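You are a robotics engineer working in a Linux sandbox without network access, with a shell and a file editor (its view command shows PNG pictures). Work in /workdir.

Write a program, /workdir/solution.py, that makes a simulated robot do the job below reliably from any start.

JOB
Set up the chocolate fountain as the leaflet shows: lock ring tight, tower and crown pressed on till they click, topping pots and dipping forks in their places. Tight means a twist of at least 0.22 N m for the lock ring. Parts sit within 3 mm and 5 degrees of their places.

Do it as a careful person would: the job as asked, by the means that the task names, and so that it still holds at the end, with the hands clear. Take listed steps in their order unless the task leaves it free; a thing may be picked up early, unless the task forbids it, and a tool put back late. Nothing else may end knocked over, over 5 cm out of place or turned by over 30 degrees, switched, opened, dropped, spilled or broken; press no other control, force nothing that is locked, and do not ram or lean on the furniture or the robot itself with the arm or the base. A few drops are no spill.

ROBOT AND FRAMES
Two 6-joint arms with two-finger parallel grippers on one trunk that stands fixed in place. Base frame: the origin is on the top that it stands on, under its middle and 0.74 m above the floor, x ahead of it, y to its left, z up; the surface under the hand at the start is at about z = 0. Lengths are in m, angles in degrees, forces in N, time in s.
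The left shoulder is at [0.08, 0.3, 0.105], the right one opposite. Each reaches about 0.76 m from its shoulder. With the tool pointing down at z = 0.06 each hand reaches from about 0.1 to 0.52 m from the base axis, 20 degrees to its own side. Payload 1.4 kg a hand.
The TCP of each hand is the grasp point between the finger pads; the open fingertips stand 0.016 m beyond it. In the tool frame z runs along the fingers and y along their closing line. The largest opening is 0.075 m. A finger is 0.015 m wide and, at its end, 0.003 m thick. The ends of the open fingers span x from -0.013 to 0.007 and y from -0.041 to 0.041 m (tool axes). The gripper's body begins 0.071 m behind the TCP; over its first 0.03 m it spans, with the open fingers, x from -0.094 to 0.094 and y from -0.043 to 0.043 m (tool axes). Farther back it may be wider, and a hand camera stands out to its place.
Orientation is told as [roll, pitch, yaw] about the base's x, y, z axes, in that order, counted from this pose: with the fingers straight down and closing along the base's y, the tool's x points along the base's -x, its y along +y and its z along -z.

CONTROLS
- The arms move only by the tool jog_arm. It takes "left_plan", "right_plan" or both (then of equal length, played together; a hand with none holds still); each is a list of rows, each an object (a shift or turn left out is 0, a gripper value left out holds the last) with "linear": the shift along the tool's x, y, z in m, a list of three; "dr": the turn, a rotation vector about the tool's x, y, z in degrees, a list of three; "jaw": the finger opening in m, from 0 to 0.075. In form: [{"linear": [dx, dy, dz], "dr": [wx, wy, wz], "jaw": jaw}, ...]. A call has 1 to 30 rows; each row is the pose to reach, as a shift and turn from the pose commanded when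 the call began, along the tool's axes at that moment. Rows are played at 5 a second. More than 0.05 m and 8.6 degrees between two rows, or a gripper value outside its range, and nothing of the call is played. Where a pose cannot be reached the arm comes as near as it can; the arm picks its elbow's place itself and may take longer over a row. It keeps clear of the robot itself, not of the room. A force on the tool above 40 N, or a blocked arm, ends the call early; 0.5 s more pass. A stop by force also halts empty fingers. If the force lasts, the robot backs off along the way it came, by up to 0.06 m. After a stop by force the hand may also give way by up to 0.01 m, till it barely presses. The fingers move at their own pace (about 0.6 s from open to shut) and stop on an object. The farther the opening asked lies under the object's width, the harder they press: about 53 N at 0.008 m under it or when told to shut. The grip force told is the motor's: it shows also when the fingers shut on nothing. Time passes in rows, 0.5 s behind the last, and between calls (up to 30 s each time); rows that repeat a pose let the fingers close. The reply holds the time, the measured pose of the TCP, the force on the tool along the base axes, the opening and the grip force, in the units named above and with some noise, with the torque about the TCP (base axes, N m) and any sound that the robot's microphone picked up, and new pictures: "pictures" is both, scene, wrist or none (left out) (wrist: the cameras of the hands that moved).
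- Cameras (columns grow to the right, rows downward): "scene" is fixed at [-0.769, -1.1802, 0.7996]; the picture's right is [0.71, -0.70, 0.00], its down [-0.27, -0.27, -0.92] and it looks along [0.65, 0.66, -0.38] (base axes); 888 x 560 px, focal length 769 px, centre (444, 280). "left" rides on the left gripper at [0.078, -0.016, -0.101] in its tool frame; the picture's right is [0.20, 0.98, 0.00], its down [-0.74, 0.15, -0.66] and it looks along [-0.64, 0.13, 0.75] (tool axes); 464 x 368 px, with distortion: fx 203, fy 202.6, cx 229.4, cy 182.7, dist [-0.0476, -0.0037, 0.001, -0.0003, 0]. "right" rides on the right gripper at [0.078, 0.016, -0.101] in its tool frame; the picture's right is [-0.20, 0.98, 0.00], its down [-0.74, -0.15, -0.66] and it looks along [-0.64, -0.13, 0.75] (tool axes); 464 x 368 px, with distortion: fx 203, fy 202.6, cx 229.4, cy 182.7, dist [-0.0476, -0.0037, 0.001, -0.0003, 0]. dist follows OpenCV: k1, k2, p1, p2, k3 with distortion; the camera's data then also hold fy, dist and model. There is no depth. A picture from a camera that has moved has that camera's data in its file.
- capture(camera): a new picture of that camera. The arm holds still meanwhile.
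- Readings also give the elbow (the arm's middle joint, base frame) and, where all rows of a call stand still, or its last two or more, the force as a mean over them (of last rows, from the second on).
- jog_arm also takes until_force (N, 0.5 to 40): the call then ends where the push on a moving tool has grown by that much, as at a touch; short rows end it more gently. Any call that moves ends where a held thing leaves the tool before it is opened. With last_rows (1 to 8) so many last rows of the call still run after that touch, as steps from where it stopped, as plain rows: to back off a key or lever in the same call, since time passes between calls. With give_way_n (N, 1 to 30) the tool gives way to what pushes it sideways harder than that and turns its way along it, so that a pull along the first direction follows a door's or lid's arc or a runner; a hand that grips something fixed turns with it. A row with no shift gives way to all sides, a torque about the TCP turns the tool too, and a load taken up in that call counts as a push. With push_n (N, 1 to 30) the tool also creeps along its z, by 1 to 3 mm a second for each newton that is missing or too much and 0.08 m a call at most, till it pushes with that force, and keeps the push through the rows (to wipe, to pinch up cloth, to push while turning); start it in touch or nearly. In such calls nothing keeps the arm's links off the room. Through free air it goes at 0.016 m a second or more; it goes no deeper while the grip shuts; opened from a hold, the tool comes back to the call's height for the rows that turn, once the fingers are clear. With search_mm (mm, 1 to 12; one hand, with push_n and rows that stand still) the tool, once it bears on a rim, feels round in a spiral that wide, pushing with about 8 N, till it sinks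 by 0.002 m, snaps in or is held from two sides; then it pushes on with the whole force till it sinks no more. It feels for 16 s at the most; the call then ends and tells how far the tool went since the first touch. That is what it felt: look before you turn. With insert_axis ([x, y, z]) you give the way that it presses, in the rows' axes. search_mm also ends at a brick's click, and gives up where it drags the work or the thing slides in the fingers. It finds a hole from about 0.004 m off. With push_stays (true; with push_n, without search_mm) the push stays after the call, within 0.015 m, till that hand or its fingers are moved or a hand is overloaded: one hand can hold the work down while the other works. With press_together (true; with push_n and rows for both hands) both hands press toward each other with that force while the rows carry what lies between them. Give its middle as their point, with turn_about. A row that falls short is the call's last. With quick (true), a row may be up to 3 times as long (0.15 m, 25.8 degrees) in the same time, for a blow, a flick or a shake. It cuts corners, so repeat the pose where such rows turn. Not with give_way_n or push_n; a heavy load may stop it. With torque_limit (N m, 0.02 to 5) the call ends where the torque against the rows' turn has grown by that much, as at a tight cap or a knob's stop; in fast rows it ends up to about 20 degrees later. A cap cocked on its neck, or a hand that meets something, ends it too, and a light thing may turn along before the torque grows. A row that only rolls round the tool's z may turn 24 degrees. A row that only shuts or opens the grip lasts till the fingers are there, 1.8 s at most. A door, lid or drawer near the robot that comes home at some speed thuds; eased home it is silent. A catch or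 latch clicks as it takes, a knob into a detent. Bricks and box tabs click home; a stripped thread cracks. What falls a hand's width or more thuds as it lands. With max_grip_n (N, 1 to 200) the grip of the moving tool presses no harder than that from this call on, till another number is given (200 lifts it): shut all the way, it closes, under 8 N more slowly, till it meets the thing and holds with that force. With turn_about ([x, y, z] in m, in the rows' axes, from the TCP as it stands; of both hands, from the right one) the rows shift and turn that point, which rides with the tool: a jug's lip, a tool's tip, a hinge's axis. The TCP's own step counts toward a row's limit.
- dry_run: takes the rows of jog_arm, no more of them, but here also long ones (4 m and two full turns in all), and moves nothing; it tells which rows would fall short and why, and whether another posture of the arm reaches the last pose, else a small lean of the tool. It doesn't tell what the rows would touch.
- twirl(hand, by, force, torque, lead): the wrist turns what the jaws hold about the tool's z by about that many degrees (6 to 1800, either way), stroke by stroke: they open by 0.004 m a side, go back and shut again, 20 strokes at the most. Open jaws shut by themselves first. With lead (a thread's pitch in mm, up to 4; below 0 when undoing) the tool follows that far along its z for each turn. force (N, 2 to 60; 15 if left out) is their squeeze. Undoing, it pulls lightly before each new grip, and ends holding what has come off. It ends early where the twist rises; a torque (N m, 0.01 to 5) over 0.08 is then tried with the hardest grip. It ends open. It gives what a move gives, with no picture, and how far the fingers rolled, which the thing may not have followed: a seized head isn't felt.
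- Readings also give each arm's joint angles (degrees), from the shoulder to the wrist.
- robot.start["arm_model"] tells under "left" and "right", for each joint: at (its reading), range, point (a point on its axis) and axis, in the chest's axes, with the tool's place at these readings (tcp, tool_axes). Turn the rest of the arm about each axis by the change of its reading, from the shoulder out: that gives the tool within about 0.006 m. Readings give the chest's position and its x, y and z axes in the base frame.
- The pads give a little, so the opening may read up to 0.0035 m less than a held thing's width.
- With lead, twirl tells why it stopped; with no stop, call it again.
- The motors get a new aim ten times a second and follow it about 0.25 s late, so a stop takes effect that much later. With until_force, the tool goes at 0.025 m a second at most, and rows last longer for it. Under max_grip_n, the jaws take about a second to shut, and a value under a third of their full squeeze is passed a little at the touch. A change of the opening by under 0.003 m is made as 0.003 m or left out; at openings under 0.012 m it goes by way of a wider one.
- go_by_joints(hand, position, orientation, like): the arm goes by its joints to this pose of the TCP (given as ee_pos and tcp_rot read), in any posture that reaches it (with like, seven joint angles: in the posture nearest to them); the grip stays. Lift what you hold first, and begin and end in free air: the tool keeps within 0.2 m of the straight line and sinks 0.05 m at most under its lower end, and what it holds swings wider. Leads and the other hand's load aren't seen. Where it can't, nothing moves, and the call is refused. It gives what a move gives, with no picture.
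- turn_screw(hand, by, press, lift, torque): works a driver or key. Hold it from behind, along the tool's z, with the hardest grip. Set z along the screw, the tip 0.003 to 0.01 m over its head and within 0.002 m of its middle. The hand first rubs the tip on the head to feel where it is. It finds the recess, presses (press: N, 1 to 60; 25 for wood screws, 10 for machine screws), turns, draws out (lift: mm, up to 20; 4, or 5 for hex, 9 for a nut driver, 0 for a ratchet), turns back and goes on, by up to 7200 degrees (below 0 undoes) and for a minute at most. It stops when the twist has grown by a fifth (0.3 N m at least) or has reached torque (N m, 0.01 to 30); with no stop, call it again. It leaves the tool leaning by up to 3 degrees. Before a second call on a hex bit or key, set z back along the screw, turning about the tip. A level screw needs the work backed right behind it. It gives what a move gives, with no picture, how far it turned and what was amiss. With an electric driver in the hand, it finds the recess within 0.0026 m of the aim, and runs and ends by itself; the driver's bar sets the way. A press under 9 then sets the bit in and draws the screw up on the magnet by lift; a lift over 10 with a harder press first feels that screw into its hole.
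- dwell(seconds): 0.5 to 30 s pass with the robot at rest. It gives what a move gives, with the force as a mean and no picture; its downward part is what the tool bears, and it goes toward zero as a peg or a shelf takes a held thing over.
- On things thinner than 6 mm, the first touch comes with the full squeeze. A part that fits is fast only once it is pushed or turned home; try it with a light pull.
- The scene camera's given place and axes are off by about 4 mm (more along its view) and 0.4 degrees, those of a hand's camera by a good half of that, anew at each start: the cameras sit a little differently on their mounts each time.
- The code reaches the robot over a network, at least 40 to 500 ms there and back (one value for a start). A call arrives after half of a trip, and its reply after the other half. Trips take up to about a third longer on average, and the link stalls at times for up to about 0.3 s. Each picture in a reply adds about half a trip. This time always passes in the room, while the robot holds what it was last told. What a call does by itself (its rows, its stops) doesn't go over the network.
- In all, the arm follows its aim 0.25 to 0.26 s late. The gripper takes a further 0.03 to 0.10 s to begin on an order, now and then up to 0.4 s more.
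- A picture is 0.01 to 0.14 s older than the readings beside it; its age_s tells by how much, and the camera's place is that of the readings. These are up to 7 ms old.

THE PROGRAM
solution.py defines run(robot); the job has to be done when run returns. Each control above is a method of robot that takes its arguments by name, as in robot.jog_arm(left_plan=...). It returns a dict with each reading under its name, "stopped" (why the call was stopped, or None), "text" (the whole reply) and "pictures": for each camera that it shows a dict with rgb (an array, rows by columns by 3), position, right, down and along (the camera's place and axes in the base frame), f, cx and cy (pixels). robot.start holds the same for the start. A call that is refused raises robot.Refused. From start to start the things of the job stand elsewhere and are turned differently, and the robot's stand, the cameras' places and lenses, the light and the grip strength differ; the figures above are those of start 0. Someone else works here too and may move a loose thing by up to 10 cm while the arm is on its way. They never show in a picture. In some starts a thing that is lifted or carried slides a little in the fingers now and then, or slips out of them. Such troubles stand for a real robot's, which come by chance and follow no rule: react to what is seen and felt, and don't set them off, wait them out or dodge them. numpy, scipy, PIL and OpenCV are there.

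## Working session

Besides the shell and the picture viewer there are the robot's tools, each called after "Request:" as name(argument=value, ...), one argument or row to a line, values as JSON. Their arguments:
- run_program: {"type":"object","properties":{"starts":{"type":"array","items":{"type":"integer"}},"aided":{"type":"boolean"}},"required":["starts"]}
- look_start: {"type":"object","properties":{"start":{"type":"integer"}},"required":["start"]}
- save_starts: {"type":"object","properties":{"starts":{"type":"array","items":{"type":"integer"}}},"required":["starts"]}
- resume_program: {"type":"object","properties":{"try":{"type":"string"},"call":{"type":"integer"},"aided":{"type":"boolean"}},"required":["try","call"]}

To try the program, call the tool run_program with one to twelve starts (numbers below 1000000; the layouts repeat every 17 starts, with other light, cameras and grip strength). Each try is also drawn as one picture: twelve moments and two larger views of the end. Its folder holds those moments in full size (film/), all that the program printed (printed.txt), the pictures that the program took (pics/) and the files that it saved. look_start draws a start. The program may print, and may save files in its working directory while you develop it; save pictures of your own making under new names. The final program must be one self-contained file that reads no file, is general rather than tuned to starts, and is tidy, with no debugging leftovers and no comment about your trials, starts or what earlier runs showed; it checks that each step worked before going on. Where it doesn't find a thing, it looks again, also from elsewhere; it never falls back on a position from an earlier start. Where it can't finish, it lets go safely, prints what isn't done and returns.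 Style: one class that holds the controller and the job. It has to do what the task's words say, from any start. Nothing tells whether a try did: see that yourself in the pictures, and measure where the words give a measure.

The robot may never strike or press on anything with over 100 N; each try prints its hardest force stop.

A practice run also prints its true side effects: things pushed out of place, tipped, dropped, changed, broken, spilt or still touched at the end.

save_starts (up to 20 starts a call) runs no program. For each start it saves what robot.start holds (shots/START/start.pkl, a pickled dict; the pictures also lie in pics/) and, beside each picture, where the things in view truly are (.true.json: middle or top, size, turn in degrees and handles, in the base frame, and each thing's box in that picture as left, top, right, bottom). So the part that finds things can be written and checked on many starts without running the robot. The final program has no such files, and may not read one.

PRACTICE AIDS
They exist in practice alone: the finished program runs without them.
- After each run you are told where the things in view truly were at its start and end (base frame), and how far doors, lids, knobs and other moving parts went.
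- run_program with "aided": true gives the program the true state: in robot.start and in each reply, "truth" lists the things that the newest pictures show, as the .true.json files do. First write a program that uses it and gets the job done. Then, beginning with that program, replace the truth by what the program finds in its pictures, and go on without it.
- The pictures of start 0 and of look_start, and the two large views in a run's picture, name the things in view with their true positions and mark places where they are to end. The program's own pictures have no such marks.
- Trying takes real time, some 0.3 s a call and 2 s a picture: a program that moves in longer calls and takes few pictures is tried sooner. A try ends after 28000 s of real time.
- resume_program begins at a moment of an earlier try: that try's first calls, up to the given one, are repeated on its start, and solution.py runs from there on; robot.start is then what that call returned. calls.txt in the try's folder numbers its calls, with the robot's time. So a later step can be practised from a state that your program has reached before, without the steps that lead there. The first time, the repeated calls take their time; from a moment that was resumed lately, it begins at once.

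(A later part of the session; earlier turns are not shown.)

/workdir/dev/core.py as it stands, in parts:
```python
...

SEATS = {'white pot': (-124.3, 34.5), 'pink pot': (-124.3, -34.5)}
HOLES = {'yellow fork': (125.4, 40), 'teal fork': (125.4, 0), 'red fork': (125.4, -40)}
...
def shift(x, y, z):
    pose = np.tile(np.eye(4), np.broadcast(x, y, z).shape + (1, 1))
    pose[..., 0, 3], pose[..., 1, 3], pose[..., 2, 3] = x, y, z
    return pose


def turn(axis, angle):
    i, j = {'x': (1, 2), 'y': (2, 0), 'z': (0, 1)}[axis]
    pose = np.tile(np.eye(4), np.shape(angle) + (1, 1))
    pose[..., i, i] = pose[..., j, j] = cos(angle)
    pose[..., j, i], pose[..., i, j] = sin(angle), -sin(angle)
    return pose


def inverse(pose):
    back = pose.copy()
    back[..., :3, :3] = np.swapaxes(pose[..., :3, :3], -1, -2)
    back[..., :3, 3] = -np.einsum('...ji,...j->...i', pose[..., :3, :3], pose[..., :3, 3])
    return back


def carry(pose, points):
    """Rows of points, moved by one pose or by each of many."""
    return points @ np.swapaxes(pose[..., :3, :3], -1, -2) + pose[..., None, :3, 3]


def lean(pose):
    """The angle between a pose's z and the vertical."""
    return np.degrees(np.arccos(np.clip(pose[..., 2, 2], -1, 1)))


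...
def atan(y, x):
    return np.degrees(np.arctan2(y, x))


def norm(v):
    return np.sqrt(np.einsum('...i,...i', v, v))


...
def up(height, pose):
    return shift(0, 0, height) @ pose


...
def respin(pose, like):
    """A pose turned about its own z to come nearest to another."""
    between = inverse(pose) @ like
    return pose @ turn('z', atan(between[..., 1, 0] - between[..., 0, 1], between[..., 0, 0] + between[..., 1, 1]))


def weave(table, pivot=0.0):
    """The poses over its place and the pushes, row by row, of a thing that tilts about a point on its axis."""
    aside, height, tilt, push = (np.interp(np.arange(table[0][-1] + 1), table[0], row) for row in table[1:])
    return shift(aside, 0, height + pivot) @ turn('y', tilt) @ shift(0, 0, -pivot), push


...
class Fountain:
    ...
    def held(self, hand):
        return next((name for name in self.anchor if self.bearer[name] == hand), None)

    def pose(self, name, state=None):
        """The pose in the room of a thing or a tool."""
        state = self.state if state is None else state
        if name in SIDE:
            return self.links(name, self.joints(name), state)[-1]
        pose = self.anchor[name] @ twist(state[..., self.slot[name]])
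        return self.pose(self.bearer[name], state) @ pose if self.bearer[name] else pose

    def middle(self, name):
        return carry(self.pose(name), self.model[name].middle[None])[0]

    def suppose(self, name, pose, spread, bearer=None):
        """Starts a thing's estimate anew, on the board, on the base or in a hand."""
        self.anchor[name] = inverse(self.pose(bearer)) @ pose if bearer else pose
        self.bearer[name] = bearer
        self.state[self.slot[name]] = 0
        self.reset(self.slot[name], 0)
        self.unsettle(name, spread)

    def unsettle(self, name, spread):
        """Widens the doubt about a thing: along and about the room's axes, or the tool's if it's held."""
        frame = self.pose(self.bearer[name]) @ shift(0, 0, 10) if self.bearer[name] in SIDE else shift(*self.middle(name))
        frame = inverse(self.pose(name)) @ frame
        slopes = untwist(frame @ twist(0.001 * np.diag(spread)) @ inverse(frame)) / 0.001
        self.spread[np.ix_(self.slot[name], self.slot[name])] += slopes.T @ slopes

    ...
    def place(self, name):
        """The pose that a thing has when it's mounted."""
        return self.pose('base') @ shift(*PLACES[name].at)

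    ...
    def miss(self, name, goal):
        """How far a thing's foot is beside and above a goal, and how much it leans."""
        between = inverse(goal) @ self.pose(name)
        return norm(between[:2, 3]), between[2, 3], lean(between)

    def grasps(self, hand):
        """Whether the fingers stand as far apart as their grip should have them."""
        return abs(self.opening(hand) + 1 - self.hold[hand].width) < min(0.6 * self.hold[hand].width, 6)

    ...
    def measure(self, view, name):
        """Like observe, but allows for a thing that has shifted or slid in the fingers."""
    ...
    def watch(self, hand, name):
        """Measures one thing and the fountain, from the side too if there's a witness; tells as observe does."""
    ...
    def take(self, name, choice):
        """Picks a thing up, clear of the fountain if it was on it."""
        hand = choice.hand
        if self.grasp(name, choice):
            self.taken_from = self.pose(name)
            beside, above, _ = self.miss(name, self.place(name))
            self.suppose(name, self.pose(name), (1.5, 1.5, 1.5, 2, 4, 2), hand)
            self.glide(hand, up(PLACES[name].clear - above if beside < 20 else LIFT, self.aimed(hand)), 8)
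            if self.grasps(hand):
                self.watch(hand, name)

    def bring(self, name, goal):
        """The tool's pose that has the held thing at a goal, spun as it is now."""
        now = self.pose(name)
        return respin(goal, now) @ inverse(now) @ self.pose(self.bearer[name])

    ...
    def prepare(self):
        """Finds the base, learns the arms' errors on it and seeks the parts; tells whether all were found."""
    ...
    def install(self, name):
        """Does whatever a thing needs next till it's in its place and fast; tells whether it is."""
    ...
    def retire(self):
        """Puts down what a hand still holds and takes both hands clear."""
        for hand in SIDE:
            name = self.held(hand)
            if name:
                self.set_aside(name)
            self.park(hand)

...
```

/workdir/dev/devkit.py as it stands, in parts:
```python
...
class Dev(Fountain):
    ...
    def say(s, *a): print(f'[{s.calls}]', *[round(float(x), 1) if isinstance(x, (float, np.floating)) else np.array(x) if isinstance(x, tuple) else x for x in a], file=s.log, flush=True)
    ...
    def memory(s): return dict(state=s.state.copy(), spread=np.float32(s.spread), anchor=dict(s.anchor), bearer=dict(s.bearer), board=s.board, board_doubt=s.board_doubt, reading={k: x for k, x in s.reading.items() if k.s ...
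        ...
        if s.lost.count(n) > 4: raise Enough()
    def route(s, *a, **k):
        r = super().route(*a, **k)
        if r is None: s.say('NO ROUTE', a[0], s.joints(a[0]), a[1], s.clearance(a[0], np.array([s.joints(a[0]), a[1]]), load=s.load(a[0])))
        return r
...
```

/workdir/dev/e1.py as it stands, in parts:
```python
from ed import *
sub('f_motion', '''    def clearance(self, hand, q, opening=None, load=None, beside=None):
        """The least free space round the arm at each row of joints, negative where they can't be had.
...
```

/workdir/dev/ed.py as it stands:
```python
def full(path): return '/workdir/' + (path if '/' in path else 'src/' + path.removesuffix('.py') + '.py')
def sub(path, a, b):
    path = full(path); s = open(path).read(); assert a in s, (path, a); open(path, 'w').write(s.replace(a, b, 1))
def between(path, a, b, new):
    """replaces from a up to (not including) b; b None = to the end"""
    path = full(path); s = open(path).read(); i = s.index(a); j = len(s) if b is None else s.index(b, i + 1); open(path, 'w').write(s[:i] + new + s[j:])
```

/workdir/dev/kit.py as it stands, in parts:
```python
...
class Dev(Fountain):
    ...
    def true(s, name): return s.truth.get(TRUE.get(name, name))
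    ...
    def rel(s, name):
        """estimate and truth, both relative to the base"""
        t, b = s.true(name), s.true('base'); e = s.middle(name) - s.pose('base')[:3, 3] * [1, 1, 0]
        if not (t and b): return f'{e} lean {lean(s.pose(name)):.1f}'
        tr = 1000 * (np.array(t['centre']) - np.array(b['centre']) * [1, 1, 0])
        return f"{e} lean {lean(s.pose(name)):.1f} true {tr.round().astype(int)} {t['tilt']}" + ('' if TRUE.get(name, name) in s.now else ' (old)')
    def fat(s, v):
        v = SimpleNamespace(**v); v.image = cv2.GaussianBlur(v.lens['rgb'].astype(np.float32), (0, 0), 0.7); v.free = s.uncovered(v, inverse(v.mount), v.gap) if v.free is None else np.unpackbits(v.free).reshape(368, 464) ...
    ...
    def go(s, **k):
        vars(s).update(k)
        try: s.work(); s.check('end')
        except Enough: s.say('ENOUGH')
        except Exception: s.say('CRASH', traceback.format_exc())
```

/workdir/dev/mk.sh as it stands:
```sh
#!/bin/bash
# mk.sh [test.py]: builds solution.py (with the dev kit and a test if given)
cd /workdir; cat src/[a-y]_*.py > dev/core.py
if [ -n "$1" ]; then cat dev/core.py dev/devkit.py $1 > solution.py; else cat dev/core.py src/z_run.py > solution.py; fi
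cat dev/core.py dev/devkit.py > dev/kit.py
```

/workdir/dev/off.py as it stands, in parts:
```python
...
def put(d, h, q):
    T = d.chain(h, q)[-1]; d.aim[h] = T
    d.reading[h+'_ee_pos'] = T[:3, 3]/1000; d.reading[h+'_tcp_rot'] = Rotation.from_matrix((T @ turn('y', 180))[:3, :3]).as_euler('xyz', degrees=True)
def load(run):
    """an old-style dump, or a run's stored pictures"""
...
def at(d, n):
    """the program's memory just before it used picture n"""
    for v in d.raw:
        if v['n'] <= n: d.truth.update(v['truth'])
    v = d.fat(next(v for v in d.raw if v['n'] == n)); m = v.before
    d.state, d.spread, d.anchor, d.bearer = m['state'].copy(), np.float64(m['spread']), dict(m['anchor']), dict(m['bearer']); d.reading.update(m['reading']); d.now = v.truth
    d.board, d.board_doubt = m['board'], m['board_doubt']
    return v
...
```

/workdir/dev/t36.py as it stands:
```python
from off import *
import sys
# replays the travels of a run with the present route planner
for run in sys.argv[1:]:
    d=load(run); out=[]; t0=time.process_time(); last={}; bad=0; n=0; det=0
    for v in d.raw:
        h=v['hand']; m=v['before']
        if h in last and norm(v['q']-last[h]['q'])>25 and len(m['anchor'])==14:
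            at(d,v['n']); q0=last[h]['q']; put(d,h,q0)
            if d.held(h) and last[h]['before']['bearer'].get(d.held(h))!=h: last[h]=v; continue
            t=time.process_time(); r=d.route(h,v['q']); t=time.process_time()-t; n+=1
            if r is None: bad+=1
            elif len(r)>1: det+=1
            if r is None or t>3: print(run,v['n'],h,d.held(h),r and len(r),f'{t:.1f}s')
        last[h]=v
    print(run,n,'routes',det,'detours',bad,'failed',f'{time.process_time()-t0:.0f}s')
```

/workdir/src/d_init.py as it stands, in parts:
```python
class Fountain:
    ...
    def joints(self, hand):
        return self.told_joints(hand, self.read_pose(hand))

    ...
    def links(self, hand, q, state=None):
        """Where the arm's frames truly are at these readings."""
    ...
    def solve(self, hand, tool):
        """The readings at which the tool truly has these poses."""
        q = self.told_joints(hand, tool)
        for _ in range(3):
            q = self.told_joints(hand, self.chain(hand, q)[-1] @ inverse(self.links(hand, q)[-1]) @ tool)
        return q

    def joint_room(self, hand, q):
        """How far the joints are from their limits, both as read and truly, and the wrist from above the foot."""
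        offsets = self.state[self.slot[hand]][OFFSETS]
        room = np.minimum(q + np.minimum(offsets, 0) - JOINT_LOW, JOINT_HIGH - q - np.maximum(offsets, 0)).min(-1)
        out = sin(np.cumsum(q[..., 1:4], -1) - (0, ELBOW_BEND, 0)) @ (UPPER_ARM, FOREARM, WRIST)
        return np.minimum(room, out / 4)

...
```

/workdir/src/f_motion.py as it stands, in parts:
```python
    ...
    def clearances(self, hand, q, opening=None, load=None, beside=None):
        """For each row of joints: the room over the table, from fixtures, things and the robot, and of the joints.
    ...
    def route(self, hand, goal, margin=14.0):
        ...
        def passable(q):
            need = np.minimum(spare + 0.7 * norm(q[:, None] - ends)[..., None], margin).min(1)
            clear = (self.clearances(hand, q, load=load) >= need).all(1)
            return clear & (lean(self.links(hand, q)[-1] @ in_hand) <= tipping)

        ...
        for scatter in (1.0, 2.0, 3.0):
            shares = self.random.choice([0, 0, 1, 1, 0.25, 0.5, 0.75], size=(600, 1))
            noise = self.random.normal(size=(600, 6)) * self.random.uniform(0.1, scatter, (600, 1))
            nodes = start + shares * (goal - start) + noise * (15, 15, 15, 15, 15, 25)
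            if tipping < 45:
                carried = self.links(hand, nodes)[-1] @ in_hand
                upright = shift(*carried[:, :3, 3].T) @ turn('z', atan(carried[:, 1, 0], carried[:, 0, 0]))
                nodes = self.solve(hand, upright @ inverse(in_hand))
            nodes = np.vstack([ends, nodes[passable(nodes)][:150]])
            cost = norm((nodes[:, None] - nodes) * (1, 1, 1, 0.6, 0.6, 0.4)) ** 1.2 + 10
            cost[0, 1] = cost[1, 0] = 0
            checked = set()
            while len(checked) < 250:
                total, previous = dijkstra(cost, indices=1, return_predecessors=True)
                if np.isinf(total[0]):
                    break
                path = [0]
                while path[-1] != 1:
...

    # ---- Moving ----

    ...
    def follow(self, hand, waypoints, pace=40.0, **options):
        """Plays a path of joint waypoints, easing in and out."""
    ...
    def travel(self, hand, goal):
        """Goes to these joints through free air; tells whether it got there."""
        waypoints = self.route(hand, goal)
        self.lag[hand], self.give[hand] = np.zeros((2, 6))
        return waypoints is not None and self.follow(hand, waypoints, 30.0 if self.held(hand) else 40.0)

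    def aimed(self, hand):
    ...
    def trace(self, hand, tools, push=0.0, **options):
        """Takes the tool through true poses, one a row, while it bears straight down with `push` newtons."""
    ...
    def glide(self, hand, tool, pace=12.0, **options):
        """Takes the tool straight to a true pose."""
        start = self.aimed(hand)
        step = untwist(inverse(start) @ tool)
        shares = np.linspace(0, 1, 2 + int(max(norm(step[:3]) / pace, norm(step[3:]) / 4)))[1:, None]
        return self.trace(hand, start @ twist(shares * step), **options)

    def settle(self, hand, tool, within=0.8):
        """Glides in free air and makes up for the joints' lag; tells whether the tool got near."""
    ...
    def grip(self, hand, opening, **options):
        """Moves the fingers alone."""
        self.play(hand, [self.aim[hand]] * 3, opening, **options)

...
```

```bash
cd /workdir/dev; cat > t37.py <<'E'
from off import *
d=load('033_start61'); vs=[v for v in d.raw if v['hand']=='left' and 425<v['n']<440]
a=[v for v in vs if v['n']<435][-1]; v=at(d,435); put(d,'left',a['q']); hand='left'
goal=d.solve('left',up(6,d.links('left',v.q)[-1])); start=a['q']; load=d.load(hand); name='pink pot'; ends=np.array([start,goal])
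in_hand = inverse(d.pose(hand)) @ d.pose(name); print(lean(d.links(hand, ends)[-1] @ in_hand), (d.links(hand, ends)[-1] @ in_hand)[:,:3,3])
q=np.linspace(start,goal,15); P=d.links(hand,q)[-1]@in_hand
print(np.c_[P[:,:3,3],lean(P),d.clearances(hand,q,load=load)])
upright = shift(*P[:, :3, 3].T) @ turn('z', atan(P[:, 1, 0], P[:, 0, 0]))
for h in (0,30,60):
    q=d.solve(hand,up(h,upright)@inverse(in_hand)); print(np.c_[q,d.clearances(hand,q,load=load)])
print({n:d.middle(n).round() for n in d.anchor})
E
python t37.py
```

```text
[1.2 0.5] [[ 494.9  341.    49.1]
 [ 311.2 -122.1   39.5]]
[[ 494.9  341.    49.1    1.2    0.7   38.8   33.   622.3   60.7]
 [ 490.7  302.3   45.8    4.1   -3.8   38.1   33.   622.3   61.3]
 [ 483.9  266.6   42.5    7.1   -8.3   31.9   33.   622.6   62. ]
 [ 475.5  233.7   39.2    9.7  -12.6    7.9   33.   555.    62.6]
 [ 466.5  203.2   36.4   11.8  -16.3   12.6   33.   466.2   63.2]
 [ 457.5  174.2   34.    13.3  -19.2   25.4   33.   393.4   63.9]
 [ 448.7  145.9   32.2   14.2  -21.3   27.9   33.   345.6   64.5]
 [ 439.9  117.2   31.2   14.4  -22.5   38.3   27.6  330.5   65.1]
 [ 430.7   87.4   30.9   14.1  -22.6   57.     2.6  350.9   65.8]
 [ 420.1   55.8   31.3   13.1  -21.7   57.2    0.   403.1   66.4]
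 [ 407.2   22.4   32.4   11.5  -20.2   54.6   -7.5  478.9   67. ]
 [ 390.9  -12.9   33.9    9.4  -17.8   41.7  -11.5  569.5   67.7]
 [ 369.9  -49.4   35.7    6.7  -14.9   24.5  -11.5  539.4   68.3]
 [ 343.6  -86.2   37.7    3.5  -11.7   30.6   -3.9  421.2   68.9]
 [ 311.2 -122.1   39.5    0.5   -8.7   63.9   23.9  326.1   69.6]]
[[ -16.9   43.4   59.    80.5   72.8   79.4    1.1   36.7   33.   622.2   64.9]
 [ -11.2   49.1   49.8   87.3   73.8   66.4   -2.2   38.1   33.   621.1   -2.8]
 [  -5.3   55.8   38.5   94.9   75.5   53.5   -5.5   29.1   33.   538.1  -78.8]
 [   0.8   67.4   16.8  107.4   77.7   41.    -8.8   -5.4   33.   346.2 -204.1]
 [   7.1   69.7   13.8  110.    80.4   28.8  -15.    -5.5   33.   213.6 -230.2]
 [  13.4   70.3   13.8  110.6   83.3   16.8  -19.7    1.4   33.   101.6 -236.1]
 [  19.9   70.7   13.8  110.8   86.4    5.   -22.9   15.    33.    18.1 -237.6]
 [  26.3   70.9   13.8  110.5   89.5   -6.7  -24.5   28.7   17.5  -10.6 -234.6]
 [  32.8   70.8   13.8  109.7   92.6  -18.4  -24.6   47.4   -2.7   30.5 -227.2]
 [  39.2   70.6   13.8  108.5   95.4  -30.4  -23.2   43.7    0.   123.  -215.3]
 [  45.4   70.1   13.8  106.9   98.   -42.7  -20.3   35.8  -34.7  242.1 -198.9]
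 [  51.5   69.5   13.8  104.8  100.   -55.4  -16.2   34.7  -40.2  373.  -178.4]
 [  57.4   62.6   26.5   95.9  101.5  -68.4  -12.3   22.5  -10.3  479.6  -88.7]
 [  62.9   55.2   40.1   86.3  102.3  -81.6  -10.3   30.9   -0.5  402.8    7.2]
 [  68.2   50.2   48.8   79.   102.2  -94.9   -8.5   64.1   23.3  328.7   80.2]]
[[ -16.9   44.3   50.7   88.    72.8   79.5   31.1   55.2   33.   617.9   -9.6]
 [ -11.2   51.1   39.4   95.8   73.8   66.4   27.8   48.7   33.   544.5  -87.6]
 [  -5.3   63.9   15.5  109.7   75.5   53.5   24.5   36.5   33.   365.2 -227.4]
 [   0.7   65.9   13.8  112.    77.7   41.    16.6   12.9   33.   323.6 -250.4]
 [   7.    66.7   13.8  113.    80.4   28.7   10.1   15.6   33.   198.8 -260.3]
 [  13.4   67.4   13.8  113.6   83.3   16.8    5.3   21.9   33.    85.5 -265.9]
 [  19.8   67.8   13.8  113.7   86.4    5.     2.    35.    33.    -0.1 -267.2]
 [  26.3   67.9   13.8  113.4   89.5   -6.7    0.4   48.2   33.   -30.  -264.2]
 [  32.7   67.9   13.8  112.7   92.6  -18.5    0.3   66.4   21.5   12.6 -256.8]
 [  39.1   67.6   13.8  111.5   95.4  -30.5    1.8   58.     0.   107.4 -245. ]
 [  45.3   67.2   13.8  109.9   98.   -42.8    4.8   60.9  -29.9  227.6 -228.8]
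 [  51.4   66.5   13.8  107.9  100.   -55.5    9.1   54.6  -28.9  358.7 -208.5]
 [  57.3   65.8   13.8  105.5  101.5  -68.4   14.4   36.3  -10.1  444.8 -184.8]
 [  62.9   60.3   23.4   97.9  102.3  -81.6   19.7   38.7    8.2  328.1 -109.3]
 [  68.2   52.1   38.4   87.5  102.2  -95.    21.5   64.8   31.8  249.5   -4.7]]
[[ -16.8   47.2   38.6   97.2   72.8   79.5   61.1   69.    33.   555.8 -101.9]
 [ -11.2   60.6   13.8  111.9   73.8   66.4   57.3   63.7   33.   364.3 -248.8]
 [  -5.4   61.9   13.8  113.6   75.5   53.5   48.1   49.6   33.   321.2 -265.9]
 [   0.7   63.    13.8  114.9   77.7   40.9   40.1   34.5   33.   293.7 -279.5]
 [   6.9   63.9   13.8  115.9   80.4   28.7   33.6   36.6   33.   187.4 -289.1]
 [  13.3   64.5   13.8  116.5   83.3   16.7   28.7   42.3   33.    73.9 -294.5]
 [  19.7   64.9   13.8  116.6   86.4    4.9   25.4   54.8   33.   -12.7 -295.7]
 [  26.2   65.1   13.8  116.3   89.6   -6.8   23.8   67.6   33.   -43.2 -292.5]
 [  32.6   65.1   13.8  115.5   92.6  -18.6   23.8   85.3   28.1    0.4 -285.1]
 [  39.    64.8   13.8  114.3   95.5  -30.6   25.4   81.5    4.2   96.  -273.4]
 [  45.3   64.3   13.8  112.7   98.   -42.9   28.4   84.5  -14.1  216.4 -257.4]
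 [  51.3   63.7   13.8  110.7  100.   -55.6   32.8   72.4  -11.9  346.9 -237.4]
 [  57.2   62.9   13.8  108.4  101.5  -68.5   38.3   57.3   -3.   412.9 -213.9]
 [  62.8   62.    13.8  105.8  102.3  -81.7   44.4   63.4    4.   302.5 -188.1]
 [  68.1   61.2   13.8  103.1  102.2  -95.    50.8   69.8   31.5  189.1 -161. ]]
{'base': array([286.,  23.,  60.]), 'basin': array([287.,  22.,  93.]), 'auger': array([286.,  22., 156.]), 'medium tier': array([288.,  23., 158.]), 'small tier': array([286.,  22., 189.]), 'lock ring': array([286.,  22.,  93.]), 'pink pot': array([495., 341.,  65.]), 'yellow fork': array([ 478., -326.,   65.]), 'teal fork': array([ 479., -284.,   65.]), 'red fork': array([ 479., -368.,   65.]), 'tower': array([287.,  22., 155.]), 'crown': array([286.,  23., 218.]), 'white pot': array([170.,  78.,  34.]), 'large tier': array([287.,  23., 127.])}
```

```bash
cd /workdir/dev; cat > e2.py <<'E'
from ed import *
sub('f_motion', "spare + 0.7 * norm(q[:, None] - ends)[..., None], margin", "spare + norm(q[:, None] - ends)[..., None] * (0.2, 0.7, 0.7, 0.5, 0.5), margin")
sub('dev/devkit.py', '''        r = super().route(*a, **k)
''', '''        t0 = time.process_time(); r = super().route(*a, **k)
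        with open('routes.pkl', 'ab') as f: pickle.dump((s.calls, a, {k: x for k, x in s.memory().items() if k != 'spread'}, r, time.process_time() - t0), f)
''')
E
python e2.py; ./mk.sh; cat > t37.py <<'E'
from off import *
d=load('033_start61'); vs=[v for v in d.raw if v['hand']=='left' and 425<v['n']<440]
a=[v for v in vs if v['n']<435][-1]; v=at(d,435); put(d,'left',a['q']); d.say=lambda *a:0
for g in (d.solve('left',up(6,d.links('left',v.q)[-1])), np.array([78.2,28.5,85.1,79.3,94.8,-29.3])):
  for k in range(3):
    t=time.time(); r=d.route('left',g); print(r and len(r),time.time()-t)
E
python t37.py
```

```text
None 13.039617538452148
None 19.310912370681763
None 20.73949646949768
7 10.120895385742188
6 8.881157159805298
6 11.677173852920532
```

```bash
cd /workdir/dev; cat > t38.py <<'E'
from off import *
d=load('033_start61'); vs=[v for v in d.raw if v['hand']=='left' and 425<v['n']<440]
a=[v for v in vs if v['n']<435][-1]; v=at(d,435); put(d,'left',a['q']); self=d; hand='left'; margin=14
goal=d.solve('left',up(6,d.links('left',v.q)[-1]))
start, load, name = self.joints(hand), self.load(hand), self.held(hand)
ends = np.array([start, goal])
spare = np.minimum(self.clearances(hand, ends, load=load), margin) - 1.5
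in_hand = inverse(self.pose(hand)) @ self.pose(name)
tipping = lean(self.links(hand, ends)[-1] @ in_hand).max() + 12
def why(q):
    need = np.minimum(spare + norm(q[:, None] - ends)[..., None] * (0.2, 0.7, 0.7, 0.5, 0.5), margin).min(1)
    return np.c_[self.clearances(hand, q, load=load) < need, lean(self.links(hand, q)[-1] @ in_hand) > tipping]
line=lambda a,b:np.linspace(a, b, int(abs(b - a).max() / 1.5) + 2)
for scatter in (1,2,3):
    shares = self.random.choice([0, 0, 1, 1, 0.25, 0.5, 0.75], size=(600, 1))
    noise = self.random.normal(size=(600, 6)) * self.random.uniform(0.1, scatter, (600, 1))
    nodes = start + shares * (goal - start) + noise * (15, 15, 15, 15, 15, 25)
    carried = self.links(hand, nodes)[-1] @ in_hand
    upright = shift(*carried[:, :3, 3].T) @ turn('z', atan(carried[:, 1, 0], carried[:, 0, 0]))
    nodes = self.solve(hand, upright @ inverse(in_hand)); w=why(nodes); ok=~w.any(1); print(w.mean(0).round(2).tolist(), ok.sum(), [(s,int(ok[shares[:,0]==s].sum())) for s in (0,.25,.5,.75,1)])
    N=nodes[ok]; t=time.time()
    for e in ends:
        W=np.array([why(line(e,n)).any(0) for n in N]); print('  ',W.mean(0).round(2).tolist(), (~W.any(1)).sum())
    print(time.time()-t, (self.links(hand,N)[-1]@in_hand)[:,:3,3].round()[np.argsort(N[:,0])][::4].tolist())
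E
python t38.py
```

```text
[0.61, 0.18, 0.34, 0.09, 0.65, 0.0] 27 [(0, 20), (0.25, 0), (0.5, 0), (0.75, 0), (1, 7)]
   [0.26, 0.19, 0.26, 0.0, 0.0, 0.22] 20
   [0.74, 0.41, 0.78, 0.0, 0.0, 0.7] 6
0.6358301639556885 [[501.0, 415.0, 69.0], [489.0, 379.0, 51.0], [510.0, 343.0, 50.0], [485.0, 331.0, 59.0], [528.0, 291.0, 68.0], [311.0, -128.0, 46.0], [260.0, -149.0, 55.0]]
[0.56, 0.16, 0.29, 0.15, 0.64, 0.0] 16 [(0, 11), (0.25, 1), (0.5, 1), (0.75, 0), (1, 3)]
   [0.19, 0.06, 0.12, 0.0, 0.0, 0.12] 13
   [0.62, 0.19, 0.88, 0.0, 0.0, 0.5] 2
0.3552372455596924 [[352.0, 361.0, 76.0], [490.0, 345.0, 52.0], [362.0, 269.0, 64.0], [259.0, 316.0, 69.0]]
[0.5, 0.18, 0.25, 0.17, 0.66, 0.0] 25 [(0, 14), (0.25, 3), (0.5, 1), (0.75, 0), (1, 7)]
   [0.28, 0.16, 0.24, 0.0, 0.0, 0.28] 17
   [0.44, 0.08, 0.76, 0.0, 0.0, 0.48] 6
0.6258985996246338 [[339.0, 552.0, 94.0], [357.0, 339.0, 151.0], [436.0, 322.0, 56.0], [512.0, 260.0, 69.0], [285.0, 205.0, 79.0], [285.0, -109.0, 117.0], [227.0, -162.0, 53.0]]
```

```bash
cd /workdir/dev; cat > e2.py <<'E'
from ed import *
sub('f_motion', '''size=(600, 1))
            noise = self.random.normal(size=(600, 6)) * self.random.uniform(0.1, scatter, (600, 1))
''', '''size=(5000, 1))
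            noise = self.random.normal(size=(5000, 6)) * self.random.uniform(0.1, scatter, (5000, 1))
''')
sub('f_motion', '''            nodes = np.vstack([ends, nodes[passable(nodes)][:150]])
''', '''            nodes = nodes[self.joint_room(hand, nodes) > 1][:1500]
            nodes = np.vstack([ends, nodes[passable(nodes)][:150]])
''')
E
python e2.py; ./mk.sh; python t37.py;  python t36.py 033_start58 > /tmp/o58 & python t36.py 033_start61 | cut -c1-150; wait; cat /tmp/o58 | cut -c1-150
```

```text
None 17.824854850769043
None 22.987719535827637
None 16.44388198852539
None 18.90655755996704
None 18.719149112701416
None 12.975335836410522
NO ROUTE right [ 30.2   7.5  89.9  65.1  33.  109.2] [ 30.3   8.2 108.7  44.5  32.6 109.8] [2.  3.2]
033_start61 228 right tower None 6.0s
033_start61 285 left large tier 4 5.8s
033_start61 411 left white pot 3 6.2s
NO ROUTE left [-16.4  43.5  58.4  80.9  74.   80. ] [ 68.1  50.7  49.1  78.5 101.9 -95. ] [  0.7 -14.7]
033_start61 435 left pink pot None 19.2s
033_start61 469 left pink pot 3 4.1s
033_start61 49 routes 27 detours 2 failed 64s
NO ROUTE right [ 66.7 -24.6 112.2  18.8  92.2   4.1] [ 67.  -27.4 133.9  -1.4  92.3   4.3] [-3.   4.1]
033_start58 266 right tower None 6.3s
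NO ROUTE right [64.3 15.2 53.8 82.7 88.1  4. ] [65.4  7.5 77.5 65.6 89.2  4.7] [ 31.6 -35.3]
033_start58 309 right large tier None 8.7s
NO ROUTE left [-6.1 43.1 54.3 82.6 92.6 72.3] [  82.   -22.5  133.8   69.4   89.4 -100. ] [ 3.2 -7.7]
033_start58 518 left pink pot None 14.3s
033_start58 48 routes 26 detours 3 failed 55s
```

```bash
cd /workdir/dev; cat > e2.py <<'E'
from ed import *
between('f_motion', '    def route(', '    # ---- Moving', '''    def route(self, hand, goal, boldness):
        """Joint waypoints to the goal through free air, keeping a carried thing about as upright as it is."""
        start, load, name = self.joints(hand), self.load(hand), self.held(hand)
        ends, margins = np.array([start, goal]), 14 - boldness * np.array([12, 2, 2, 0, 0])
        spare = self.clearances(hand, ends, load=load) - 1.5
        in_hand = inverse(self.pose(hand)) @ self.pose(name) if name else np.eye(4)
        tipping = lean(self.links(hand, ends)[-1] @ in_hand).max() + 12 + 2 * boldness if name else 180

        def passable(q):
            need = np.minimum(spare + norm(q[:, None] - ends)[..., None] * (0.2, 0.7, 0.7, 0.5, 0.5), margins).min(1)
            clear = (self.clearances(hand, q, load=load) >= need).all(1)
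            return clear & (lean(self.links(hand, q)[-1] @ in_hand) <= tipping)

        def free(a, b):
            return passable(np.linspace(a, b, int(abs(b - a).max() / 1.5) + 2)).all()

        if free(start, goal):
            return [goal]
        shares = self.random.choice([0, 0, 1, 1, 0.25, 0.5, 0.75], size=(4000, 1))
        noise = self.random.normal(size=(4000, 6)) * self.random.uniform(0.1, 1.3 + 0.6 * boldness, (4000, 1))
        nodes = start + shares * (goal - start) + noise * (15, 15, 15, 15, 15, 25)
        if tipping < 45:
            carried = self.links(hand, nodes)[-1] @ in_hand
            upright = shift(*carried[:, :3, 3].T) @ turn('z', atan(carried[:, 1, 0], carried[:, 0, 0]))
            nodes = self.solve(hand, upright @ inverse(in_hand))
        nodes = nodes[self.joint_room(hand, nodes) > 1][:1000]
        nodes = np.vstack([ends, nodes[passable(nodes)][:70]])
        cost = np.triu(norm((nodes[:, None] - nodes) * (1, 1, 1, 0.6, 0.6, 0.4)) ** 1.2 + 10, 1)
        for a in range(len(nodes)):
            cost[a, a:] *= passable((nodes[a] + nodes[a:]) / 2)
        cost, checked = cost + cost.T, set()
        while len(checked) < 250:
            total, previous = dijkstra(cost, indices=1, return_predecessors=True)
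            if np.isinf(total[0]):
                break
            path = [0]
            while path[-1] != 1:
                path.append(previous[path[-1]])
            for a, b in zip(path, path[1:]):
                if (a, b) not in checked:
                    checked.add((a, b))
                    if not free(nodes[a], nodes[b]):
                        cost[a, b] = cost[b, a] = 0
                        break
            else:
                return list(nodes[path[1:]])
        return None

''')
sub('f_motion', '''        waypoints = self.route(hand, goal)
        self.lag[hand], self.give[hand] = np.zeros((2, 6))
        return waypoints is not None and self.follow(hand, waypoints, 30.0 if self.held(hand) else 40.0)
''', '''        for boldness in range(4):
            waypoints = self.route(hand, goal, boldness)
            if waypoints:
                self.lag[hand], self.give[hand] = np.zeros((2, 6))
                return self.follow(hand, waypoints, 30.0 if self.held(hand) else 40.0)
        return False
''')
sub('dev/devkit.py', "if r is None: s.say('NO ROUTE', a[0],", "if r is None: s.say('NO ROUTE', a[0], a[2],")
E
python e2.py; ./mk.sh; sed -i "s/r=d.route('left',g); print(r and len(r),/r=d.route('left',g,k); print(k,r and len(r),/" t37.py; python t37.py; sed -i "s/r=d.route(h,v\['q'\])/d.say=lambda *a:0; k,r=next(((k,r) for k in range(4) for r in [d.route(h,v['q'],k)] if r),(4,None))/; s/if r is None or t>3: print(run,/if k or t>3: print(run,k,/" t36.py;  python t36.py 033_start58 033_start56 > /tmp/o58 & python t36.py 033_start61 033_start59| cut -c1-150; wait; cat /tmp/o58 | cut -c1-150
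```

```text
0 None 1.43121337890625
1 None 3.03056001663208
2 None 8.01559591293335
0 6 3.777674913406372
1 5 3.213277816772461
2 5 1.7386269569396973
033_start61 4 228 right tower None 8.1s
033_start61 1 240 right None 3 1.5s
033_start61 1 285 left large tier 5 1.8s
033_start61 3 380 right None 3 3.9s
033_start61 4 435 left pink pot None 17.7s
033_start61 1 495 left None 5 3.0s
033_start61 49 routes 27 detours 2 failed 62s
033_start59 4 244 right tower None 6.7s
033_start59 3 257 left None 2 4.4s
033_start59 4 292 right large tier None 8.0s
033_start59 1 354 right small tier 4 2.9s
033_start59 47 routes 33 detours 2 failed 57s
033_start58 4 266 right tower None 10.1s
033_start58 4 309 right large tier None 7.9s
033_start58 1 547 left None 4 2.5s
033_start58 48 routes 27 detours 2 failed 50s
033_start56 4 240 right tower None 7.9s
033_start56 4 414 right None None 5.0s
033_start56 46 routes 32 detours 2 failed 51s
```

```bash
cd /workdir/dev; cat > t39.py <<'E'
from off import *
def case(run,name,n1,n2):
    d=load(run)
    for extra in ((0,0,0,0,0,0),(3,3,0,4,4,0)):
        v=at(d,n1); d.quiet=True; d.unsettle(name,extra); out=[]
        for n in (n1,n2):
            v=d.fat(next(x for x in d.raw if x['n']==n)); d.reading.update(v.before['reading'])
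            ok=d.measure(v,name); out.append(f'{ok} {d.fit.share:.2f} s{d.fit.surprise:.0f}')
        P=d.pose(name); print(run,name,extra[3],out,'tip',P[:3,3],'grip',carry(P,np.array([[0,0,88.]]))[0],f'lean {lean(P):.1f}',d.true(name)['tilt'])
case('034_start61','teal fork',175,177); case('034_start61','yellow fork',142,145); case('034_start54','yellow fork',155,157)
d=load('034_start54'); print([v['n'] for v in d.raw if 374<v['n']<385])
ns=[v['n'] for v in d.raw if 374<v['n']<385]; case('034_start54','red fork',*ns[:2])
E
python t39.py
```

```text
034_start61 teal fork 0 ['True 0.69 s13', 'True 0.73 s13'] tip [ 480.1 -287.7   12.4] grip [ 472.9 -278.8   99.6] lean 7.5 8
034_start61 teal fork 4 ['True 0.70 s3', 'True 0.74 s13'] tip [ 480.4 -287.7   12.5] grip [ 472.4 -278.5   99.6] lean 8.0 8
034_start61 yellow fork 0 ['True 0.69 s1', 'True 0.67 s3'] tip [ 478.  -326.3   12.4] grip [ 478.5 -326.3  100.4] lean 0.3 0
034_start61 yellow fork 4 ['True 0.68 s0', 'True 0.66 s3'] tip [ 478.1 -326.1   12.4] grip [ 478.6 -326.2  100.4] lean 0.4 0
034_start54 yellow fork 0 ['True 0.67 s1', 'True 0.69 s1'] tip [ 490.6 -332.5   13.2] grip [ 491.4 -332.3  101.2] lean 0.6 0
034_start54 yellow fork 4 ['True 0.68 s0', 'True 0.69 s1'] tip [ 490.3 -332.5   13.1] grip [ 491.4 -332.3  101.1] lean 0.7 0
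[377, 381]
034_start54 red fork 0 ['True 0.74 s1', 'True 0.62 s31'] tip [ 483.  -255.6   13.4] grip [ 476.6 -265.5  100.6] lean 7.7 9
034_start54 red fork 4 ['True 0.72 s0', 'True 0.62 s31'] tip [ 483.2 -255.6   13.4] grip [ 476.7 -265.4  100.6] lean 7.7 9
```

```bash
cd /workdir/dev; cat > e2.py <<'E'
from ed import *
sub('i_handle', '''            self.suppose(name, self.pose(name), (1.5, 1.5, 1.5, 2, 4, 2), hand)
''', '''            self.suppose(name, self.pose(name), (1.5, 1.5, 1.5, 2, 4, 2), hand)
            if 2 < lean(self.taken_from) < 25:
                self.glide(hand, self.bring(name, up(-11, shift(*self.taken_from[:3] @ (0, 0, 14, 1)))), 3)
''')
E
python e2.py; cat > x10.py <<'E'
WAYS = {
 'E': ((0,7,12,15,19,21), (0,0,7,7,3,3), (26,7,5,0,0,0), (0,0,-0.5,-0.5,1.8,1.8), (0,0,0,1.5,1.5,1.5)),
 'G': ((0,7,12,15,17), (0,0,6,6,6), (26,7,5,0,0), (0,0,0.8,0.8,0.8), (0,0,0,1,1)),
}
class X(Dev):
    count = 0
    def fine(s, n):
        P = inverse(s.place(n)) @ s.pose(n); m = carry(P, s.model[n].middle[None])[0]; Q = turn('z', -s.way) @ P; k = carry(Q, s.model[n].middle[None])[0]
        return f"tip {Q[:3, 3]} mid {k[:2]} |{norm(m[:2]):.1f}| lean {lean(P):.1f}"
    def prop(s, name, goal, first=0):
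        hand = s.bearer[name]; kind, a = [('E', 0), ('G', 90), ('E', 90), ('G', 0), ('E', 180), ('G', 270), ('E', 270), ('G', 180)][s.count % 8]; s.count += 1
        poses, push = weave(WAYS[kind]); x, y, _ = (inverse(goal) @ s.pose(hand))[:3, 1]; s.way = atan(y, x) + a; s.kind = f'{kind}{a}'
        s.trace(hand, s.bring(name, goal @ turn('z', s.way) @ poses[first:]), push[first:]); s.watch(hand, name)
        s.say('PROP', s.kind, f'way {s.way % 360:.0f}', s.fine(name), s.reading[hand + '_force'])
        return s.miss(name, goal)[1] < 4
    def release(s, hand, name, *a):
        super().release(hand, name, *a)
        if name in s.anchor and name in HOLES: s.unsettle(name, (1, 1, 0, 1, 1, 0)); s.watch(hand, name); s.say('REST', s.kind, f'way {s.way % 360:.0f}', s.fine(name), s.rel(name)); s.rest = s.pose(name); s.hand = hand
    def again(s, name):
        hand = s.hand; grip = s.hold[hand]; s.suppose(name, s.rest, (0.5, 0.5, 0.5, 0.5, 0.5, 0), 'base')
        like = s.pose(hand) @ inverse(grip.pose); tool = respin(s.pose(name), like) @ grip.pose
        s.settle(hand, up(3, tool), 1.5); s.glide(hand, tool); s.grip(hand, 0)
        if not s.grasps(hand): s.say('missed'); s.grip(hand, grip.opening); s.glide(hand, up(30, s.pose(hand))); return
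        s.suppose(name, s.pose(name), (1.5, 1.5, 1.5, 2, 4, 2), hand)
        s.glide(hand, s.bring(name, up(12, s.place(name))), 3); s.watch(hand, name); s.watch(hand, name)
        s.prop(name, s.place(name), 5); s.release(hand, name, s.place(name), 'base')
    def work(s):
        s.prepare(); s.count = int(s.random.integers(8)) if 0 else int(abs(s.pose('base')[1, 3])) % 8
        for n in HOLES:
            if s.install(n):
                for _ in range(3): s.again(n)
        s.retire()
def run(robot):
    X(robot).go(limit=420, helped=False)
E
./mk.sh dev/x10.py
```

```text
(no output)
```

Request:
run_program(
  starts=[54,61,59,63],
  aided=true,
)

```text
start 54: the program ran to its end; ended at 585 s after 362 calls; force stops 0; side effects: none; picture: runs/035_start54/film.png
truly, at the start (base frame, m): fountain base middle [0.235, 0.065, 0.06], turned 88.0 degrees; fountain basin middle [0.24, 0.342, 0.023], turned 86.0 degrees; auger middle [0.41, -0.105, 0.07], turned -90.0 degrees; large tier middle [0.295, -0.225, 0.023], turned -90.0 degrees; medium tier middle [0.34, -0.346, 0.022], turned -90.0 degrees; small tier middle [0.405, -0.267, 0.021], turned -90.0 degrees; pink topping pot middle [0.524, 0.323, 0.022], turned -146.0 degrees; white topping pot middle [0.43, 0.433, 0.024], turned 31.0 degrees; red dipping fork middle [0.482, -0.372, 0.066], turned -90.0 degrees; teal dipping fork middle [0.482, -0.288, 0.066], turned -90.0 degrees; yellow dipping fork middle [0.482, -0.33, 0.066], turned -90.0 degrees; lock ring middle [0.445, 0.097, 0.019], turned 105.0 degrees; fountain tower middle [0.465, 0.026, 0.029], turned 73.0 degrees; fountain crown middle [0.433, 0.211, 0.019], turned 170.0 degrees; fork holder middle [0.482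, -0.33, 0.023], turned 0.0 degrees; pink t-shirt middle [0.316, -0.529, 0.032], its own corners (two of the hem, then the upper outer ends) [[0.32, -0.608, 0.001], [0.312, -0.536, 0.001], [0.414, -0.48, 0.001], [0.239, -0.584, 0.001]], the middle of its top edge [0.338, -0.445, 0.005], 20% lying open
truly, at the end (base frame, m): fountain base middle [0.235, 0.065, 0.06], turned 88.0 degrees; fountain basin middle [0.24, 0.342, 0.023], turned 86.0 degrees; auger middle [0.41, -0.105, 0.07], turned -90.0 degrees; large tier middle [0.295, -0.225, 0.023], turned -90.0 degrees; medium tier middle [0.34, -0.346, 0.022], turned -90.0 degrees; small tier middle [0.405, -0.267, 0.021], turned -90.0 degrees; pink topping pot middle [0.525, 0.323, 0.022], turned -146.0 degrees; white topping pot middle [0.43, 0.433, 0.024], turned 31.0 degrees; red dipping fork middle [0.278, 0.186, 0.074], turned 28.0 degrees; teal dipping fork middle [0.241, 0.189, 0.074], turned -18.0 degrees; yellow dipping fork middle [0.199, 0.191, 0.074], turned -17.0 degrees; lock ring middle [0.445, 0.097, 0.019], turned 105.0 degrees; fountain tower middle [0.485, 0.02, 0.029], turned -11.0 degrees; fountain crown middle [0.433, 0.211, 0.019], turned 170.0 degrees; pink t-shirt middle [0.316, -0.529, 0.032], its own corners (two of the hem, then the upper outer ends) [[0.32, -0.608, 0.001], [0.312, -0.536, 0.001], [0.414, -0.48, 0.001], [0.239, -0.584, 0.001]], the middle of its top edge [0.338, -0.445, 0.005], 20% lying open; fork holder middle [0.481, -0.33, 0.023], turned 0.0 degrees

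start 61: the program ran to its end; ended at 589 s after 347 calls; force stops 0; side effects: none; picture: runs/035_start61/film.png
truly, at the start (base frame, m): fountain base middle [0.291, 0.019, 0.06], turned -10.0 degrees; fountain basin middle [0.247, 0.353, 0.023], turned -42.0 degrees; auger middle [0.41, -0.105, 0.07], turned -90.0 degrees; large tier middle [0.266, -0.169, 0.023], turned -153.0 degrees; medium tier middle [0.34, -0.346, 0.022], turned -90.0 degrees; small tier middle [0.405, -0.267, 0.021], turned -90.0 degrees; pink topping pot middle [0.5, 0.338, 0.024], turned 21.0 degrees; white topping pot middle [0.465, 0.431, 0.024], turned -50.0 degrees; teal dipping fork middle [0.482, -0.288, 0.066], turned -90.0 degrees; yellow dipping fork middle [0.482, -0.33, 0.066], turned -90.0 degrees; lock ring middle [0.322, 0.169, 0.019], turned 71.0 degrees; fountain tower middle [0.414, -0.175, 0.029], turned 169.0 degrees; fountain crown middle [0.418, 0.227, 0.019], turned -5.0 degrees; fork holder middle [0.482, -0.33, 0.023], turned 0.0 degrees; pink t-shirt middle [0.316, -0.529, 0.032], its own corners (two of the hem, then the upper outer ends) [[0.32, -0.608, 0.001], [0.312, -0.536, 0.001], [0.414, -0.48, 0.001], [0.239, -0.584, 0.001]], the middle of its top edge [0.338, -0.445, 0.005], 20% lying open; red checked napkin middle [0.343, 0.563, 0.02], its own corners [[0.238, 0.586, 0.001], [0.293, 0.512, 0.001], [0.304, 0.483, 0.001], [0.455, 0.633, 0.001]], 26% lying open
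truly, at the end (base frame, m): fountain base middle [0.291, 0.019, 0.06], turned -10.0 degrees; fountain basin middle [0.247, 0.353, 0.023], turned -42.0 degrees; auger middle [0.41, -0.104, 0.07], turned -90.0 degrees; large tier middle [0.266, -0.169, 0.023], turned -153.0 degrees; medium tier middle [0.34, -0.346, 0.022], turned -90.0 degrees; small tier middle [0.405, -0.267, 0.021], turned -90.0 degrees; pink topping pot middle [0.5, 0.338, 0.024], turned 21.0 degrees; white topping pot middle [0.465, 0.431, 0.024], turned -50.0 degrees; red dipping fork middle [0.407, -0.042, 0.074], turned -3.0 degrees; teal dipping fork middle [0.415, -0.002, 0.074], turned -44.0 degrees; yellow dipping fork middle [0.419, 0.036, 0.074], turned -44.0 degrees; lock ring middle [0.322, 0.169, 0.019], turned 71.0 degrees; fountain tower middle [0.415, -0.164, 0.029], turned 90.0 degrees; fountain crown middle [0.418, 0.227, 0.019], turned -5.0 degrees; pink t-shirt middle [0.316, -0.529, 0.032], its own corners (two of the hem, then the upper outer ends) [[0.32, -0.608, 0.001], [0.312, -0.536, 0.001], [0.414, -0.48, 0.001], [0.239, -0.584, 0.001]], the middle of its top edge [0.338, -0.445, 0.005], 20% lying open; fork holder middle [0.482, -0.33, 0.023], turned 0.0 degrees

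start 59: the program ran to its end; ended at 574 s after 340 calls; force stops 0; side effects: none; picture: runs/035_start59/film.png
truly, at the start (base frame, m): fountain base middle [0.275, 0.03, 0.06], turned -90.0 degrees; fountain basin middle [0.276, 0.362, 0.023], turned 172.0 degrees; auger middle [0.41, -0.105, 0.07], turned -90.0 degrees; large tier middle [0.295, -0.225, 0.023], turned -90.0 degrees; medium tier middle [0.34, -0.346, 0.022], turned -90.0 degrees; small tier middle [0.405, -0.267, 0.021], turned -90.0 degrees; pink topping pot middle [0.455, 0.335, 0.024], turned -117.0 degrees; white topping pot middle [0.497, 0.442, 0.024], turned 8.0 degrees; red dipping fork middle [0.482, -0.372, 0.066], turned -90.0 degrees; teal dipping fork middle [0.482, -0.288, 0.066], turned -90.0 degrees; yellow dipping fork middle [0.482, -0.33, 0.066], turned -90.0 degrees; lock ring middle [0.409, 0.112, 0.019], turned -139.0 degrees; fountain tower middle [0.44, -0.185, 0.068], turned -90.0 degrees; fountain crown middle [0.407, 0.001, 0.019], turned 1.0 degrees; fork holder middle [0.482, -0.33, 0.023], turned 0.0 degrees; pink t-shirt middle [0.316, -0.529, 0.032], its own corners (two of the hem, then the upper outer ends) [[0.32, -0.608, 0.001], [0.312, -0.536, 0.001], [0.414, -0.48, 0.001], [0.239, -0.584, 0.001]], the middle of its top edge [0.338, -0.445, 0.005], 20% lying open
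truly, at the end (base frame, m): fountain base middle [0.275, 0.03, 0.06], turned -90.0 degrees; fountain basin middle [0.276, 0.362, 0.023], turned 173.0 degrees; auger middle [0.41, -0.105, 0.07], turned -90.0 degrees; large tier middle [0.295, -0.225, 0.023], turned -90.0 degrees; medium tier middle [0.34, -0.346, 0.022], turned -90.0 degrees; small tier middle [0.405, -0.267, 0.021], turned -90.0 degrees; pink topping pot middle [0.455, 0.335, 0.024], turned -117.0 degrees; white topping pot middle [0.497, 0.442, 0.024], turned 8.0 degrees; red dipping fork middle [0.236, -0.096, 0.074], turned -34.0 degrees; teal dipping fork middle [0.274, -0.094, 0.074], turned -24.0 degrees; yellow dipping fork middle [0.316, -0.096, 0.074], turned -50.0 degrees; lock ring middle [0.409, 0.112, 0.019], turned -139.0 degrees; fountain tower middle [0.44, -0.185, 0.068], turned -90.0 degrees; fountain crown middle [0.407, 0.001, 0.019], turned 1.0 degrees; pink t-shirt middle [0.316, -0.529, 0.032], its own corners (two of the hem, then the upper outer ends) [[0.32, -0.608, 0.001], [0.312, -0.536, 0.001], [0.414, -0.48, 0.001], [0.239, -0.584, 0.001]], the middle of its top edge [0.338, -0.445, 0.005], 20% lying open; fork holder middle [0.482, -0.33, 0.023], turned 0.0 degrees

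start 63: the program ran to its end; ended at 655 s after 340 calls; force stops 0; side effects: none; picture: runs/035_start63/film.png
truly, at the start (base frame, m): fountain base middle [0.225, -0.02, 0.06], turned -90.0 degrees; fountain basin middle [0.268, 0.329, 0.023], turned -175.0 degrees; auger middle [0.36, -0.155, 0.07], turned -90.0 degrees; large tier middle [0.245, -0.275, 0.023], turned -90.0 degrees; medium tier middle [0.29, -0.396, 0.022], turned -90.0 degrees; small tier middle [0.355, -0.317, 0.021], turned -90.0 degrees; pink topping pot middle [0.428, 0.246, 0.024], turned 2.0 degrees; white topping pot middle [0.412, 0.367, 0.024], turned -26.0 degrees; red dipping fork middle [0.432, -0.422, 0.066], turned -90.0 degrees; teal dipping fork middle [0.432, -0.338, 0.066], turned -90.0 degrees; yellow dipping fork middle [0.432, -0.38, 0.066], turned -90.0 degrees; lock ring middle [0.396, -0.047, 0.019], turned -69.0 degrees; fountain tower middle [0.37, -0.207, 0.029], turned 152.0 degrees; fountain crown middle [0.361, 0.156, 0.019], turned -155.0 degrees; fork holder middle [0.432, -0.38, 0.023], turned 0.0 degrees; red checked napkin middle [0.293, 0.513, 0.02], its own corners [[0.188, 0.536, 0.001], [0.243, 0.462, 0.001], [0.254, 0.433, 0.001], [0.405, 0.583, 0.001]], 26% lying open
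truly, at the end (base frame, m): fountain base middle [0.225, -0.02, 0.06], turned -90.0 degrees; fountain basin middle [0.268, 0.329, 0.023], turned -175.0 degrees; auger middle [0.36, -0.155, 0.07], turned -90.0 degrees; large tier middle [0.245, -0.275, 0.023], turned -90.0 degrees; medium tier middle [0.29, -0.396, 0.022], turned -90.0 degrees; small tier middle [0.355, -0.317, 0.021], turned -90.0 degrees; pink topping pot middle [0.428, 0.246, 0.024], turned 2.0 degrees; white topping pot middle [0.412, 0.367, 0.024], turned -26.0 degrees; red dipping fork middle [0.184, -0.143, 0.074], turned -100.0 degrees; teal dipping fork middle [0.226, -0.146, 0.074], turned -67.0 degrees; yellow dipping fork middle [0.264, -0.143, 0.074], turned -43.0 degrees; lock ring middle [0.396, -0.047, 0.019], turned -69.0 degrees; fountain tower middle [0.344, -0.245, 0.029], turned -124.0 degrees; fountain crown middle [0.361, 0.156, 0.019], turned -155.0 degrees; fork holder middle [0.432, -0.38, 0.023], turned 0.0 degrees; red checked napkin middle [0.293, 0.513, 0.02], its own corners [[0.188, 0.536, 0.001], [0.243, 0.462, 0.001], [0.254, 0.433, 0.001], [0.405, 0.583, 0.001]], 26% lying open
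```

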